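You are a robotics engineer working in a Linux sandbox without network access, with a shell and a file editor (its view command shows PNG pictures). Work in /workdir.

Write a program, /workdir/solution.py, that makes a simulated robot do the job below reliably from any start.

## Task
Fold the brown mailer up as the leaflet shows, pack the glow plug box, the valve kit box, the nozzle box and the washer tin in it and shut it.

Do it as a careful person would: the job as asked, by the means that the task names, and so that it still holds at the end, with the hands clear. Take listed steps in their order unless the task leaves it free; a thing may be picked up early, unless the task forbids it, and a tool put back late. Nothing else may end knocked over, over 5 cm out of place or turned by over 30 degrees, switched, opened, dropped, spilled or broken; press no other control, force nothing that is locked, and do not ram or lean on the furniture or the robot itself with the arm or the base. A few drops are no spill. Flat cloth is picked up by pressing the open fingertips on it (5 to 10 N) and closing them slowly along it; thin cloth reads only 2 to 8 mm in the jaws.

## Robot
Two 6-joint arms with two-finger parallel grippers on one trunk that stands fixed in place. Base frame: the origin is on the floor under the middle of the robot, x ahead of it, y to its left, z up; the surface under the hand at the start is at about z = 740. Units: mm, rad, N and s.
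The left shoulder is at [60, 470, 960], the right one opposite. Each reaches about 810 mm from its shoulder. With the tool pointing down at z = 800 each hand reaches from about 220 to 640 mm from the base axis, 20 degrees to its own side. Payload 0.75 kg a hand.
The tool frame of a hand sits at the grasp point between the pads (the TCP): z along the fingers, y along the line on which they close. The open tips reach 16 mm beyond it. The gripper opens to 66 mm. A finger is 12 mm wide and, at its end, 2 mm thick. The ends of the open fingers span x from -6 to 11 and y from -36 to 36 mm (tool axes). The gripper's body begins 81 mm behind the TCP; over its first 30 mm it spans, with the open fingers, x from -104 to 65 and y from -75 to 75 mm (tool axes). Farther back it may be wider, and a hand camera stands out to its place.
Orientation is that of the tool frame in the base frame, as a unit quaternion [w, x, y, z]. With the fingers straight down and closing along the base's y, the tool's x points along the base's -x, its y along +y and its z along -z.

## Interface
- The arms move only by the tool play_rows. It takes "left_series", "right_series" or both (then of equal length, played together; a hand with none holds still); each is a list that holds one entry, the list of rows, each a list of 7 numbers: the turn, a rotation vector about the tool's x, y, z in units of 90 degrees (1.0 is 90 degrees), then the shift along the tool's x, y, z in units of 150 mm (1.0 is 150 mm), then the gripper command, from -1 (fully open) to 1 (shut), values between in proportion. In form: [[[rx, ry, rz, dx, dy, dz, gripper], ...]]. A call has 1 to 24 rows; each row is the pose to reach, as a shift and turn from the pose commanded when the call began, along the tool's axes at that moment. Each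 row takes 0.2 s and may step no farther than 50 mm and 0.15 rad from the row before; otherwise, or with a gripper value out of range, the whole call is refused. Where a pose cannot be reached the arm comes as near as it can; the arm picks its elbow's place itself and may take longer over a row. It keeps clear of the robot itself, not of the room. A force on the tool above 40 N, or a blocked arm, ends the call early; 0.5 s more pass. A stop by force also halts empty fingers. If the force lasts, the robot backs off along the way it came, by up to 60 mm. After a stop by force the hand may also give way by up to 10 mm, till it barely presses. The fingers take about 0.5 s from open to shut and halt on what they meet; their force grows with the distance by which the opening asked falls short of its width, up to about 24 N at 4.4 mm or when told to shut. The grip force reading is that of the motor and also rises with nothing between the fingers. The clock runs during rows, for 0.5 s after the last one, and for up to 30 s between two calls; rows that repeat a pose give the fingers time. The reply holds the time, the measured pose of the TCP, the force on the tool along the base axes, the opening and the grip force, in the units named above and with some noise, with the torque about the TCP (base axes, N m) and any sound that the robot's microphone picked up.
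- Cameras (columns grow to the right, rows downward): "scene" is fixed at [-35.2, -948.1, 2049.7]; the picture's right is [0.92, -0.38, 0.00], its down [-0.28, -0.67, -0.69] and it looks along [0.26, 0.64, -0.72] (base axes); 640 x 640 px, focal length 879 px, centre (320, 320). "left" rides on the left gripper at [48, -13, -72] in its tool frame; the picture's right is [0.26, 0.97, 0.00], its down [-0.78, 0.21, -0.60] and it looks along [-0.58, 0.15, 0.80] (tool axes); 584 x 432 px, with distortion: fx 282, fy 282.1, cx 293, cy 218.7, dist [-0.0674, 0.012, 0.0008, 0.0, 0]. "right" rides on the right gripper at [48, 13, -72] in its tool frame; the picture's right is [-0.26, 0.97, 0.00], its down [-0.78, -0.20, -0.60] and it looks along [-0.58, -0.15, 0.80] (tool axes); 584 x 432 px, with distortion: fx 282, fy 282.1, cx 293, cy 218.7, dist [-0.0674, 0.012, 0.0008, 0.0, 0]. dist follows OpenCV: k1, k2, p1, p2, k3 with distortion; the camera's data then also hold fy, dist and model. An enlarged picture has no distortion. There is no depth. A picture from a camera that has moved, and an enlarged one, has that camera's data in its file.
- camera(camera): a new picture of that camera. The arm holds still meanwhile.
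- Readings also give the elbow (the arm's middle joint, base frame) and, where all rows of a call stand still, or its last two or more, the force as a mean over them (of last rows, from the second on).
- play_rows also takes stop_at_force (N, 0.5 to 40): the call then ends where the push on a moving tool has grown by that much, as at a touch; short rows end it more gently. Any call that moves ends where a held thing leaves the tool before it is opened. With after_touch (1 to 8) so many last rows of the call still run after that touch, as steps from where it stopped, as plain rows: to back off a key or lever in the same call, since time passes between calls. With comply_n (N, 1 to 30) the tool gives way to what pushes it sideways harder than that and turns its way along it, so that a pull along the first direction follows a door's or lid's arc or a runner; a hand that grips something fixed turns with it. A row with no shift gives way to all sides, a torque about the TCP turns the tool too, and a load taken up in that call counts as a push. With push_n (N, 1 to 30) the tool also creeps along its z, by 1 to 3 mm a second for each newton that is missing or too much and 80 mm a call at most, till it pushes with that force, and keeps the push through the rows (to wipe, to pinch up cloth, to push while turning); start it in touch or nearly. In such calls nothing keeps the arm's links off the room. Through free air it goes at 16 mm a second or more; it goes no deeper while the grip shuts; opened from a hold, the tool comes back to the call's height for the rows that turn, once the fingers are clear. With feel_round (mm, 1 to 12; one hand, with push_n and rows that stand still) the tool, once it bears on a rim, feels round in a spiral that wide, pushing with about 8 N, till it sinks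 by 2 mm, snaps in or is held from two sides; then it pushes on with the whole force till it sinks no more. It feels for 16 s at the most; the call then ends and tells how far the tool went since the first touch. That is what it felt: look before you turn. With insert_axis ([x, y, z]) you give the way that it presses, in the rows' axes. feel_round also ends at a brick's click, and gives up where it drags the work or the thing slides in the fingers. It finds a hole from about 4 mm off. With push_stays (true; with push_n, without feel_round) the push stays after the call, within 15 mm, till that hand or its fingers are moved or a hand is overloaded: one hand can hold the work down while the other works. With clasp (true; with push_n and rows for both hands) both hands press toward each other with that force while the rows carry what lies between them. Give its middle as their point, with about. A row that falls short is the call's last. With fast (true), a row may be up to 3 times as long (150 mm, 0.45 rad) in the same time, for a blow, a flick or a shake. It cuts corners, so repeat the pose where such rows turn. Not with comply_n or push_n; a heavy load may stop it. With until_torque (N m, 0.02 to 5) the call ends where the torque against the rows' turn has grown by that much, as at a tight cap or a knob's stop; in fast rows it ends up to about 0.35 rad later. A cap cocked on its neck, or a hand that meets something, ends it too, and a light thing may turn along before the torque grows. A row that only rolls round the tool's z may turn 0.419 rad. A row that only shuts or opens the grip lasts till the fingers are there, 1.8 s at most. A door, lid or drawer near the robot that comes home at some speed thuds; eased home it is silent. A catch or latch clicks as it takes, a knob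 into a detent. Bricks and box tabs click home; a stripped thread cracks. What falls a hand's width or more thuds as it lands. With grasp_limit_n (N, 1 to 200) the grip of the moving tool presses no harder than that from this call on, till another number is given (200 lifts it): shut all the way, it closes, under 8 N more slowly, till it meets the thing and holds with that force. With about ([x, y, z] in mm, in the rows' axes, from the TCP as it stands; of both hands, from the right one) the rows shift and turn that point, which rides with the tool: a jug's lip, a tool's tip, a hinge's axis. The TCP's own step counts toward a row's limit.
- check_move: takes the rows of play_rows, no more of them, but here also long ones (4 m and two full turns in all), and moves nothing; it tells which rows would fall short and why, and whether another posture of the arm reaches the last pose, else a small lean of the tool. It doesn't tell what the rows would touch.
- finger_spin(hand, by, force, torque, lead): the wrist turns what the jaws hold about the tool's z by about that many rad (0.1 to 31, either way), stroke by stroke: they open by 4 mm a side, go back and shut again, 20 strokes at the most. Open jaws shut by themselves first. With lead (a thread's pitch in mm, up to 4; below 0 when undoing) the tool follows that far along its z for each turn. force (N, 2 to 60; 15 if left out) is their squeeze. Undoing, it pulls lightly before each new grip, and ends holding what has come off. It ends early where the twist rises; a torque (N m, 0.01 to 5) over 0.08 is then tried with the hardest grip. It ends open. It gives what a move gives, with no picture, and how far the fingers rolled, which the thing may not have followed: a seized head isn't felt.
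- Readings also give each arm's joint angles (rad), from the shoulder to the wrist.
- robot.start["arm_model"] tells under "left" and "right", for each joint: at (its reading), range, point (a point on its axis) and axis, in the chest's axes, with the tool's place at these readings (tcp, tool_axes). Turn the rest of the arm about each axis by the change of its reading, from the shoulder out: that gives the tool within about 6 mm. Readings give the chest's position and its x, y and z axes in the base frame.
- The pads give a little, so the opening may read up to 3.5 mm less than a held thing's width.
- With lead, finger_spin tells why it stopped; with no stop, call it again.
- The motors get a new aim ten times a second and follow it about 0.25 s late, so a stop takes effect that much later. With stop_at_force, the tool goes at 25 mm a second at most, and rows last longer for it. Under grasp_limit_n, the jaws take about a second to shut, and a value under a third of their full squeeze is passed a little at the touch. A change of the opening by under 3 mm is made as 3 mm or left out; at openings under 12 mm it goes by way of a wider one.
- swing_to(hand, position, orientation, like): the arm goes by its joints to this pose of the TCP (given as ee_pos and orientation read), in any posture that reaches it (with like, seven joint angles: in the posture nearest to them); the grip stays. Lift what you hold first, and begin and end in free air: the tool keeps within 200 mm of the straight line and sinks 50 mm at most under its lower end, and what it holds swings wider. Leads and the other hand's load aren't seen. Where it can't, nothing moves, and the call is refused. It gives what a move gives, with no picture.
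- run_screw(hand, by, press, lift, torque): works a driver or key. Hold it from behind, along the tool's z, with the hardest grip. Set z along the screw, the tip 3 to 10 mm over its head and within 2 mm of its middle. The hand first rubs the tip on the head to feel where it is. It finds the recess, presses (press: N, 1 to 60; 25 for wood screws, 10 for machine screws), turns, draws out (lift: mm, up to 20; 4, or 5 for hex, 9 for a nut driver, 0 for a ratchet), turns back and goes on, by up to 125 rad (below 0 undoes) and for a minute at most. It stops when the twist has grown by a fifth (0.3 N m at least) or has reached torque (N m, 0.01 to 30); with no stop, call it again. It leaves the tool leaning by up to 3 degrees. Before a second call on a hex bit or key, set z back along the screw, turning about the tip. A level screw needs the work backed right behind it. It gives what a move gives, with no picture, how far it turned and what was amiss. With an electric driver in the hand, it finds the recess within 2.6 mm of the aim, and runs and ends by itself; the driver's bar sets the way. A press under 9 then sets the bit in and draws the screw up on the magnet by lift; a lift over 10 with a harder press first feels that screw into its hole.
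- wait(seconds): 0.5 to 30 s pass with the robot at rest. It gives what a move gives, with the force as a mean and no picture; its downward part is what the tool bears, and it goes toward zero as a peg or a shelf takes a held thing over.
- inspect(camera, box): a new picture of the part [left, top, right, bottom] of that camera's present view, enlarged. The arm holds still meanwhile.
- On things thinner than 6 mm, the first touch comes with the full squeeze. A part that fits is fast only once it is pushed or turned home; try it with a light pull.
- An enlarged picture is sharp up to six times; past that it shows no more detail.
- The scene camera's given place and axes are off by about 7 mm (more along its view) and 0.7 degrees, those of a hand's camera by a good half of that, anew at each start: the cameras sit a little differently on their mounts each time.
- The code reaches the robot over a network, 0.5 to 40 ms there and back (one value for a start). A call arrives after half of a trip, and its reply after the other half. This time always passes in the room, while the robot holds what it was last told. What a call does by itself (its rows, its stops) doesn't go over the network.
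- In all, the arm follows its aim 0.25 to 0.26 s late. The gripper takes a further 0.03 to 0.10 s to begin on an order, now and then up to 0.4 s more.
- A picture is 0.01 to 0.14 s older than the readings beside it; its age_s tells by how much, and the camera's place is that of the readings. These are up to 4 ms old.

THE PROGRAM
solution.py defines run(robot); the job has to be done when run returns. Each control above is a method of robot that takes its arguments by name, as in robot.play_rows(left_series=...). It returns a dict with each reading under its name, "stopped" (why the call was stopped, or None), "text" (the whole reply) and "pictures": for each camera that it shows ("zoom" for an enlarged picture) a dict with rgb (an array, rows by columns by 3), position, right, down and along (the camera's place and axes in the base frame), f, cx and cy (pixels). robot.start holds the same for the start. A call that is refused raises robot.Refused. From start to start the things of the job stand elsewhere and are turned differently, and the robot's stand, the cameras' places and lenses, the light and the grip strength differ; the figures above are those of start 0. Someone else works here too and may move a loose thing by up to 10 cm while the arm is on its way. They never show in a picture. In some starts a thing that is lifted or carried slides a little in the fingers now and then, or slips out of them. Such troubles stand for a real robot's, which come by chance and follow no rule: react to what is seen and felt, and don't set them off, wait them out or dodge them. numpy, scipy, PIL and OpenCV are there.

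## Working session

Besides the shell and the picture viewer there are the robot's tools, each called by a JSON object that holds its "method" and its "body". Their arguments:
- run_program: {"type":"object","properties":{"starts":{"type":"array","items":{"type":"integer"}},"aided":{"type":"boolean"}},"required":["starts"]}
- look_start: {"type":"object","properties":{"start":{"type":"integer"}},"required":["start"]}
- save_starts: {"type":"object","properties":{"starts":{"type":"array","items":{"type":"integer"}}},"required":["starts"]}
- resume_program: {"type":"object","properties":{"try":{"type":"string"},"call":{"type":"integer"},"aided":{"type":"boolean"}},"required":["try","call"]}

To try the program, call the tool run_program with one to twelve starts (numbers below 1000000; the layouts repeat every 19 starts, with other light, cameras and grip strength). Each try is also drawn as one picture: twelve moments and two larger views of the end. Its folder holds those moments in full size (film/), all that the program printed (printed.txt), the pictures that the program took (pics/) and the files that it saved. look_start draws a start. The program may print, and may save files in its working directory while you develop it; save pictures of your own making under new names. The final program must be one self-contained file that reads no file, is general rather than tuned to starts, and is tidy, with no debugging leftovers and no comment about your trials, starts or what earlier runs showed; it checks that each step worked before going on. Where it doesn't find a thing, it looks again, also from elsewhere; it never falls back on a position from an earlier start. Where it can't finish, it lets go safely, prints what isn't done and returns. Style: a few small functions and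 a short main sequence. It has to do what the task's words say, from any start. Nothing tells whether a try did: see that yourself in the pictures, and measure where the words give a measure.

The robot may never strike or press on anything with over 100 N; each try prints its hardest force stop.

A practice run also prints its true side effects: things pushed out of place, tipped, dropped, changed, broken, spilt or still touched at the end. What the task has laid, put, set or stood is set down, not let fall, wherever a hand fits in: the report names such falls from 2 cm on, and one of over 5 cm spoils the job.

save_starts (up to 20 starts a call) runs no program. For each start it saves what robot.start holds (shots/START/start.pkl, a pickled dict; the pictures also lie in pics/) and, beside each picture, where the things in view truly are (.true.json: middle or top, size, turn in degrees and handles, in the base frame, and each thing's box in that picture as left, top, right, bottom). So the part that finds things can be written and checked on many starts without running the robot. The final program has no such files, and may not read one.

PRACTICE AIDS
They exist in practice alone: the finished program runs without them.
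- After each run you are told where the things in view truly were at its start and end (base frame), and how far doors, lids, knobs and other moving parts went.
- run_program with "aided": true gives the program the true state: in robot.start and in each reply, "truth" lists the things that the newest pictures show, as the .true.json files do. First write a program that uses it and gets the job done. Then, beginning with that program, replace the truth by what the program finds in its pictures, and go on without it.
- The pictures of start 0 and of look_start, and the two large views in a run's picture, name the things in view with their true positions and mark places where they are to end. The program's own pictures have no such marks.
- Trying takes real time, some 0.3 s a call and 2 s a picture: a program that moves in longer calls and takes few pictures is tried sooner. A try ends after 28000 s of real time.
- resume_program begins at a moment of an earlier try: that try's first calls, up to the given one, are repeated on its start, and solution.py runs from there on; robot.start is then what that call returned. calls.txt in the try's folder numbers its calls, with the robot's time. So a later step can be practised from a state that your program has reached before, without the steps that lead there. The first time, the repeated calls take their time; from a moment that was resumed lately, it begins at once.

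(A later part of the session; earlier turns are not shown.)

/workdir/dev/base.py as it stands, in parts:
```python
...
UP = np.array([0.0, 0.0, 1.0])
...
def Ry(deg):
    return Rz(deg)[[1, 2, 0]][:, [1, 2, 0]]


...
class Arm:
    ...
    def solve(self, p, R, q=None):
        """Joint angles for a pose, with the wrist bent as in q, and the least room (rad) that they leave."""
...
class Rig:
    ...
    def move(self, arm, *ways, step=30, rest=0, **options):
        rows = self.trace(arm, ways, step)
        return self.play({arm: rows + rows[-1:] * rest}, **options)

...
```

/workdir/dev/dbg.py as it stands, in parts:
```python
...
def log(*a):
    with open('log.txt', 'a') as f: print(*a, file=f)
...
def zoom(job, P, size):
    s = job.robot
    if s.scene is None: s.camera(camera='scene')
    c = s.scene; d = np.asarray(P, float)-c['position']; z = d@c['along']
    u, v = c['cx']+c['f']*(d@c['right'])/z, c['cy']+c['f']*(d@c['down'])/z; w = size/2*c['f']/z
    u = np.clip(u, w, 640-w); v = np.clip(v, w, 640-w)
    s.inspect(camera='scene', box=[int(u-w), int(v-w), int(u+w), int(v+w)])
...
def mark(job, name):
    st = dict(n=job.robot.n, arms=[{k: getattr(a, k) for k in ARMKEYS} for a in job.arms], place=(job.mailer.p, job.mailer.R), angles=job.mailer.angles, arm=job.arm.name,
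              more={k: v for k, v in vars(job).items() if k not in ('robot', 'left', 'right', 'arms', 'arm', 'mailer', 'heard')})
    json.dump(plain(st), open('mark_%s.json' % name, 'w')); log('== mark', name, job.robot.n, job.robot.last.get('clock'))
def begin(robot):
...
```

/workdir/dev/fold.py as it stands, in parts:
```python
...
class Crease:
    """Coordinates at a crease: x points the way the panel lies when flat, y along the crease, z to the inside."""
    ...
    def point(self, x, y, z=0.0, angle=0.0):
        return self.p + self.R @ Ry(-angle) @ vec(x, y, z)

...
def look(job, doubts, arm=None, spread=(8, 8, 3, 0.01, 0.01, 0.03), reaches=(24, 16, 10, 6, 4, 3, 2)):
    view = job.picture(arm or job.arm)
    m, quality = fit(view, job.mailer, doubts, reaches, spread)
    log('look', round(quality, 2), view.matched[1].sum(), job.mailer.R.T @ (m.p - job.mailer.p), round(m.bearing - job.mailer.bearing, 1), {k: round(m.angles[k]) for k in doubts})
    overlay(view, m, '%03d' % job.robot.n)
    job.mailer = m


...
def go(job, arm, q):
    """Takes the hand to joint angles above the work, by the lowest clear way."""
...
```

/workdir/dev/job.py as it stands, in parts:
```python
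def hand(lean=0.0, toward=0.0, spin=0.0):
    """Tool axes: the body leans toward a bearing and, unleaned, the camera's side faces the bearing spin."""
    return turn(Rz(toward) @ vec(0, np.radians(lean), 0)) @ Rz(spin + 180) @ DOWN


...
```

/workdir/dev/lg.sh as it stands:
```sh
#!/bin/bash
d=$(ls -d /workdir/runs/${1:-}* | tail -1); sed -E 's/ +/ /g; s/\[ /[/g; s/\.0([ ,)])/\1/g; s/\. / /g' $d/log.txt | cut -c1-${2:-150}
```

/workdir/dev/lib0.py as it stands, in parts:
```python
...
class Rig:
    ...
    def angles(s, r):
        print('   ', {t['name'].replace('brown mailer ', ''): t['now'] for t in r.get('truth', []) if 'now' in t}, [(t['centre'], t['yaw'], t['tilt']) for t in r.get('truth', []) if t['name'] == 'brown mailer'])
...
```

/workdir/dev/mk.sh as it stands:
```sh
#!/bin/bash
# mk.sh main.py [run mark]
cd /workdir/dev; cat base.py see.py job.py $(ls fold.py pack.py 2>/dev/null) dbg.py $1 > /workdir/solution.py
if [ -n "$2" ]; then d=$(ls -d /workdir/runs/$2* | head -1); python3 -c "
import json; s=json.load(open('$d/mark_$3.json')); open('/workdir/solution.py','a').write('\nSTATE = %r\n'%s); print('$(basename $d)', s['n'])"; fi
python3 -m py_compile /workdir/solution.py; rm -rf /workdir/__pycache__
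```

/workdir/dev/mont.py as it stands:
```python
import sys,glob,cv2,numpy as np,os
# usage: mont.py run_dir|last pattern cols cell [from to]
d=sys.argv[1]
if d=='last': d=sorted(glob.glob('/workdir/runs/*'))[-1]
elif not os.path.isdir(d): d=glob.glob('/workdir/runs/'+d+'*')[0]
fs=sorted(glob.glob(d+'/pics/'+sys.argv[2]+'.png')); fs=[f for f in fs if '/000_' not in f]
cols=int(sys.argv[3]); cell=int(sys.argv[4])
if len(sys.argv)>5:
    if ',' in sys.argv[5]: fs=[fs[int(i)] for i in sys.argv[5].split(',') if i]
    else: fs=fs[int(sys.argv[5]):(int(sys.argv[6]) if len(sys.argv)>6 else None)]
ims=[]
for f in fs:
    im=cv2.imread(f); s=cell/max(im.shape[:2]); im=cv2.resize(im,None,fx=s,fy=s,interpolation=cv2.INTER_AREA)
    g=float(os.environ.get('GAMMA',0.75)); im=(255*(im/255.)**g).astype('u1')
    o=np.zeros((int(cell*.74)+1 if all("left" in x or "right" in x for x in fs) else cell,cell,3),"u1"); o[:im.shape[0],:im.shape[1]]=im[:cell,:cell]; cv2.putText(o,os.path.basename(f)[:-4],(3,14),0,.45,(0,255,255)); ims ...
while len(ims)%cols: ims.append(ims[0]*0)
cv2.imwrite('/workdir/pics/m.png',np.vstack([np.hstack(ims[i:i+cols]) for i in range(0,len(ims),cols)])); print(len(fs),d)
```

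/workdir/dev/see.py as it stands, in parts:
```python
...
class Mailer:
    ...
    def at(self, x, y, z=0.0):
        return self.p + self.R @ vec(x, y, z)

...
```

{"method": "resume_program", "body": {"try": "034_start0", "call": 201, "aided": true}}

```text
start 0: the program ran to its end; ended at 356 s after 21 calls; force stops 0; side effects: mailer back is still touched; mailer left dust is still touched; mailer left front ear is still touched; picture: runs/035_start0/film.png
truly, at the start (base frame, mm): brown mailer middle [368.0, 226.0, 741.0], turned -86.0 degrees; glow plug box middle [544.0, -130.0, 762.0], turned -83.0 degrees; brown mailer inside top [372.0, 227.0, 743.0], turned -86.0 degrees; valve kit box middle [478.0, -105.0, 761.0], turned -83.0 degrees; nozzle box middle [362.0, -106.0, 762.0], turned -89.0 degrees; washer tin middle [418.0, -182.0, 761.0], turned -86.0 degrees; spares board middle [452.0, -137.0, 746.0], turned -86.0 degrees; blue cloth middle [396.0, -345.0, 758.0], its own corners [[513.0, -305.0, 751.0], [476.0, -386.0, 741.0], [299.0, -335.0, 741.0], [396.0, -254.0, 748.0]], 26% lying open; brown mailer right front ear middle [294.0, 108.0, 741.0], turned to -0.0 degrees (shut 90.0, open 0.0); brown mailer right outer wall middle [376.0, 104.0, 741.0], turned to -0.0 degrees (shut 90.0, open 0.0); brown mailer right wall top middle [378.0, 72.0, 741.0], turned to 0.0 degrees (shut 90.0, open 0.0); brown mailer front wall middle [285.0, 221.0, 741.0], turned to 0.0 degrees (shut 90.0, open 0.0); brown mailer right inner wall middle [380.0, 40.0, 741.0], turned to 0.0 degrees (shut 90.0, open 0.0); brown mailer right back ear middle [456.0, 118.0, 741.0], turned to 0.0 degrees (shut 90.0, open 0.0); brown mailer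 back wall middle [451.0, 232.0, 741.0], turned to -0.0 degrees (shut 90.0, open 0.0); brown mailer left front ear middle [279.0, 335.0, 741.0], turned to -0.0 degrees (shut 90.0, open 0.0)
truly, at the end (base frame, mm): brown mailer middle [357.0, 224.0, 746.0], turned -81.0 degrees; glow plug box middle [544.0, -130.0, 762.0], turned -83.0 degrees; brown mailer inside top [361.0, 224.0, 747.0], turned -81.0 degrees; valve kit box middle [478.0, -105.0, 761.0], turned -83.0 degrees; nozzle box middle [362.0, -106.0, 762.0], turned -89.0 degrees; washer tin middle [418.0, -182.0, 761.0], turned -86.0 degrees; brown mailer left back ear middle [405.0, 346.0, 774.0], turned to 0.2 degrees (shut 90.0, open 0.0); brown mailer left lid wing middle [385.0, 311.0, 843.0], turned to 89.3 degrees (shut 90.0, open 0.0); brown mailer left outer wall middle [339.0, 345.0, 746.0], turned to 0.8 degrees (shut 90.0, open 0.0); brown mailer back wall middle [423.0, 234.0, 776.0], turned to 59.4 degrees (shut 90.0, open 0.0); brown mailer lid middle [417.0, 233.0, 850.0], turned to 48.0 degrees (shut 90.0, open 0.0); brown mailer left inner wall middle [329.0, 408.0, 747.0], turned to -0.0 degrees (shut 90.0, open 0.0); brown mailer tuck flap middle [374.0, 226.0, 889.0], turned to 91.9 degrees (shut 90.0, open 0.0); brown mailer left front ear middle [260.0, 324.0, 741.0], turned to 0.0 degrees (shut 90.0, open 0.0); brown mailer front wall middle [275.0, 211.0, 742.0], turned to 4.3 degrees (shut 90.0, open 0.0); brown mailer right lid wing middle [409.0, 149.0, 843.0], turned to 91.3 degrees (shut 90.0, open 0.0)
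truly, parts that move: brown mailer right front ear turns from 90 (shut) to 0 (open) degrees: -0 at the start, -0 to 0.1 on the way, 0.1 at the end; brown mailer right outer wall turns from 90 (shut) to 0 (open) degrees: -0 at the start, -0 to 0.1 on the way, 0.1 at the end; brown mailer right wall top turns from 90 (shut) to 0 (open) degrees: 0 at the start, 0 to 0 on the way, -0 at the end; brown mailer front wall turns from 90 (shut) to 0 (open) degrees: 0 at the start, 0 to 4.3 on the way, 4.3 at the end; brown mailer right inner wall turns from 90 (shut) to 0 (open) degrees: 0 at the start, 0 to 0 on the way, 0 at the end; brown mailer right back ear turns from 90 (shut) to 0 (open) degrees: 0 at the start, 0 to 1.1 on the way, 1.1 at the end; brown mailer back wall turns from 90 (shut) to 0 (open) degrees: -0 at the start, -0 to 59.4 on the way, 59.4 at the end; brown mailer left front ear turns from 90 (shut) to 0 (open) degrees: -0 at the start, -0 to 0.5 on the way, 0 at the end
```

```bash
cd /workdir/dev; ./lg.sh "" 220 | sed 's/array//g'; python3 mont.py last '*' 3 400 -3
```

```text
 #202 LLW=86 L=68 TF=92 BW=9 RLW=91 x=363 y=222 z=755 yaw=8 tilt=9
[9, 67.9]
 #203 L=45 BW=2 x=366 z=742 yaw=5 tilt=1
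[2.5, 44.6]
 #204 L=36 BW=0
rest [0.1, 36.5]
rest [0.1, 36.5]
look 0.7 71 [-2.4 -2.2 0.2] 1 {}
 #216 LLW=89
0 20.4
 #217 BW=15
20 [15.3, 38.6, 88.7] 0.0
 #218 L=46 BW=22 x=358 z=745 tilt=4
40 [22.2, 45.7, 89.6] 0.0
 #219 BW=40 yaw=8
60 [40, 47.4, 89.8] 0.0
 #220 BW=59 FW=4
80 [59.4, 48, 89.3] 0.0
== mark w2 222 None
3 /workdir/runs/035_start0
```

View /workdir/pics/m.png

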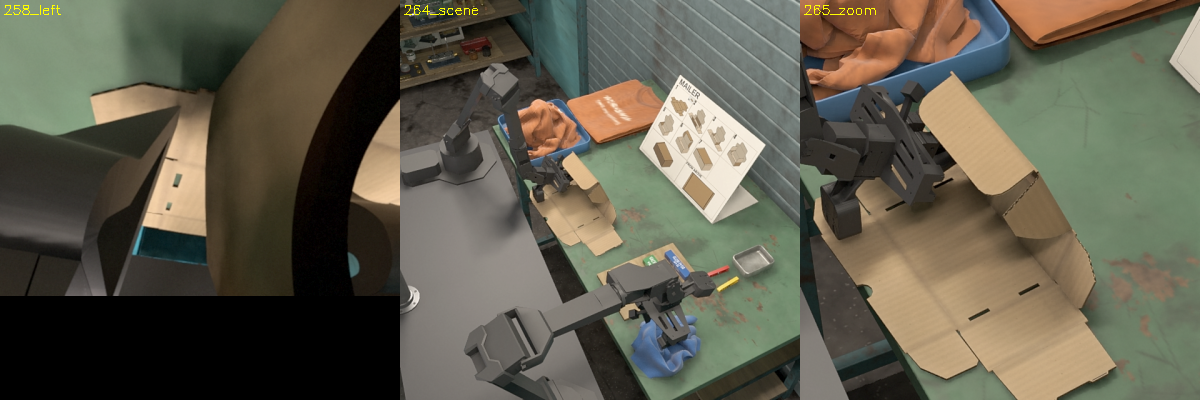

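```bash
cd /workdir/dev; cat > m4.py <<'E'
def T(job, *names): return [job.robot.T.get('brown mailer ' + n, {}).get('now') for n in names]
def run(robot):
    job = begin(robot); arm = job.arm; m = job.mailer; w0 = m.angles['back']
    def pose(wall, gap, up=0, lift=0, pitch=12, dx=0):
        c = Crease(job.mailer, 'back'); R = c.R @ Ry(pitch - (wall - w0)) @ hand(0, 0, 180)
        return c.point(58 + 45, 82, 1.5 + 14, wall) - up * R[:, 2] + lift * UP + c.R[:, 0] * dx, R, gap
    go(job, arm, arm.solve(*pose(w0, 30, 75)[:2])[0]); look(job, {}, spread=(15, 15, 3, .01, .01, .05))
    job.move(arm, pose(w0, 30), step=10)
    job.move(arm, pose(w0, 0), rest=3, grasp_limit_n=200); log(arm.opening, arm.reply['left_finger_force'])
    for wall in (15, 22, 30, 45, 60, 80):
        job.move(arm, pose(wall, 0, 0, 3), step=8); log(wall, T(job, 'back wall', 'lid', 'left lid wing'), arm.opening)
    zoom(job, job.mailer.at(50, 0, 40), 400); mark(job, 'w2')
E
./mk.sh m4.py 032 b1 && python3 fake.py 0
```

```text
032_start0 228
ok 0 10 calls 2 pics 13 s
```

{"method": "resume_program", "body": {"try": "032_start0", "call": 228, "aided": true}}

```text
start 0: the program ran to its end; ended at 335 s after 13 calls; force stops 0; side effects: mailer left dust is still touched; picture: runs/036_start0/film.png
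truly, at the start (base frame, mm): brown mailer middle [368.0, 226.0, 741.0], turned -86.0 degrees; glow plug box middle [544.0, -130.0, 762.0], turned -83.0 degrees; brown mailer inside top [372.0, 227.0, 743.0], turned -86.0 degrees; valve kit box middle [478.0, -105.0, 761.0], turned -83.0 degrees; nozzle box middle [362.0, -106.0, 762.0], turned -89.0 degrees; washer tin middle [418.0, -182.0, 761.0], turned -86.0 degrees; spares board middle [452.0, -137.0, 746.0], turned -86.0 degrees; blue cloth middle [396.0, -345.0, 758.0], its own corners [[513.0, -305.0, 751.0], [476.0, -386.0, 741.0], [299.0, -335.0, 741.0], [396.0, -254.0, 748.0]], 26% lying open; brown mailer right front ear middle [294.0, 108.0, 741.0], turned to -0.0 degrees (shut 90.0, open 0.0); brown mailer right outer wall middle [376.0, 104.0, 741.0], turned to -0.0 degrees (shut 90.0, open 0.0); brown mailer right wall top middle [378.0, 72.0, 741.0], turned to 0.0 degrees (shut 90.0, open 0.0); brown mailer front wall middle [285.0, 221.0, 741.0], turned to 0.0 degrees (shut 90.0, open 0.0); brown mailer right inner wall middle [380.0, 40.0, 741.0], turned to 0.0 degrees (shut 90.0, open 0.0); brown mailer right back ear middle [456.0, 118.0, 741.0], turned to 0.0 degrees (shut 90.0, open 0.0); brown mailer back wall middle [451.0, 232.0, 741.0], turned to -0.0 degrees (shut 90.0, open 0.0); brown mailer left front ear middle [279.0, 335.0, 741.0], turned to -0.0 degrees (shut 90.0, open 0.0)
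truly, at the end (base frame, mm): brown mailer middle [333.0, 216.0, 754.0], turned -79.0 degrees; glow plug box middle [544.0, -130.0, 762.0], turned -83.0 degrees; brown mailer inside top [337.0, 217.0, 756.0], turned -79.0 degrees; valve kit box middle [478.0, -105.0, 761.0], turned -83.0 degrees; nozzle box middle [362.0, -106.0, 762.0], turned -89.0 degrees; washer tin middle [418.0, -182.0, 761.0], turned -86.0 degrees; brown mailer left lid wing middle [403.0, 316.0, 856.0], turned to 87.7 degrees (shut 90.0, open 0.0); brown mailer left back ear middle [384.0, 342.0, 779.0], turned to 0.1 degrees (shut 90.0, open 0.0); brown mailer lid middle [440.0, 239.0, 852.0], turned to 37.2 degrees (shut 90.0, open 0.0); brown mailer tuck flap middle [426.0, 237.0, 907.0], turned to 91.7 degrees (shut 90.0, open 0.0); brown mailer back wall middle [407.0, 231.0, 782.0], turned to 30.7 degrees (shut 90.0, open 0.0); brown mailer left outer wall middle [309.0, 336.0, 752.0], turned to 0.1 degrees (shut 90.0, open 0.0); brown mailer left wall top middle [303.0, 368.0, 752.0], turned to 0.0 degrees (shut 90.0, open 0.0); brown mailer right lid wing middle [436.0, 155.0, 858.0], turned to 91.4 degrees (shut 90.0, open 0.0); brown mailer left inner wall middle [296.0, 399.0, 751.0], turned to 0.0 degrees (shut 90.0, open 0.0); brown mailer left front ear middle [232.0, 311.0, 740.0], turned to 0.1 degrees (shut 90.0, open 0.0)
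truly, parts that move: brown mailer right front ear turns from 90 (shut) to 0 (open) degrees: -0 at the start, -0 to 0.1 on the way, 0.1 at the end; brown mailer right outer wall turns from 90 (shut) to 0 (open) degrees: -0 at the start, -0 to -0 on the way, 0 at the end; brown mailer right wall top turns from 90 (shut) to 0 (open) degrees: 0 at the start, 0 to 0 on the way, 0 at the end; brown mailer front wall turns from 90 (shut) to 0 (open) degrees: 0 at the start, 0 to 0 on the way, 0 at the end; brown mailer right inner wall turns from 90 (shut) to 0 (open) degrees: 0 at the start, 0 to 0 on the way, -0 at the end; brown mailer right back ear turns from 90 (shut) to 0 (open) degrees: 0 at the start, 0 to 0.1 on the way, 0.1 at the end; brown mailer back wall turns from 90 (shut) to 0 (open) degrees: -0 at the start, -0 to 30.7 on the way, 30.7 at the end; brown mailer left front ear turns from 90 (shut) to 0 (open) degrees: -0 at the start, -0 to 0.1 on the way, 0.1 at the end
```

```bash
cd /workdir/dev; ./lg.sh "" 220 | sed 's/array//g'
```

```text
 #229 LLW=92 TF=92 BW=7 RLW=92 x=360 y=224 z=742 yaw=8
look 0.45 27 [-3.8 -2.9 -0.3] 3.1 {}
 #233 tilt=2
2.1 24.0
 #234 BW=12
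15 [11.9, 0.3, 90.1] 2.1
 #235 L=3 BW=15 y=221 z=746
22 [15, 2.9, 90.1] 2.1
 #236 L=6 BW=19 x=357 tilt=4
30 [18.7, 6.1, 90.1] 2.1
 #237 L=12 BW=26 x=354 z=749
45 [26.1, 12.2, 89.7] 2.1
 #238 LLW=89 L=20 BW=31 x=347 yaw=10 tilt=7
60 [30.6, 20.5, 88.8] 2.1
 #239 L=37 x=333 y=216 z=754 tilt=10
80 [30.7, 37.2, 87.7] 2.1
== mark w2 241 None
```

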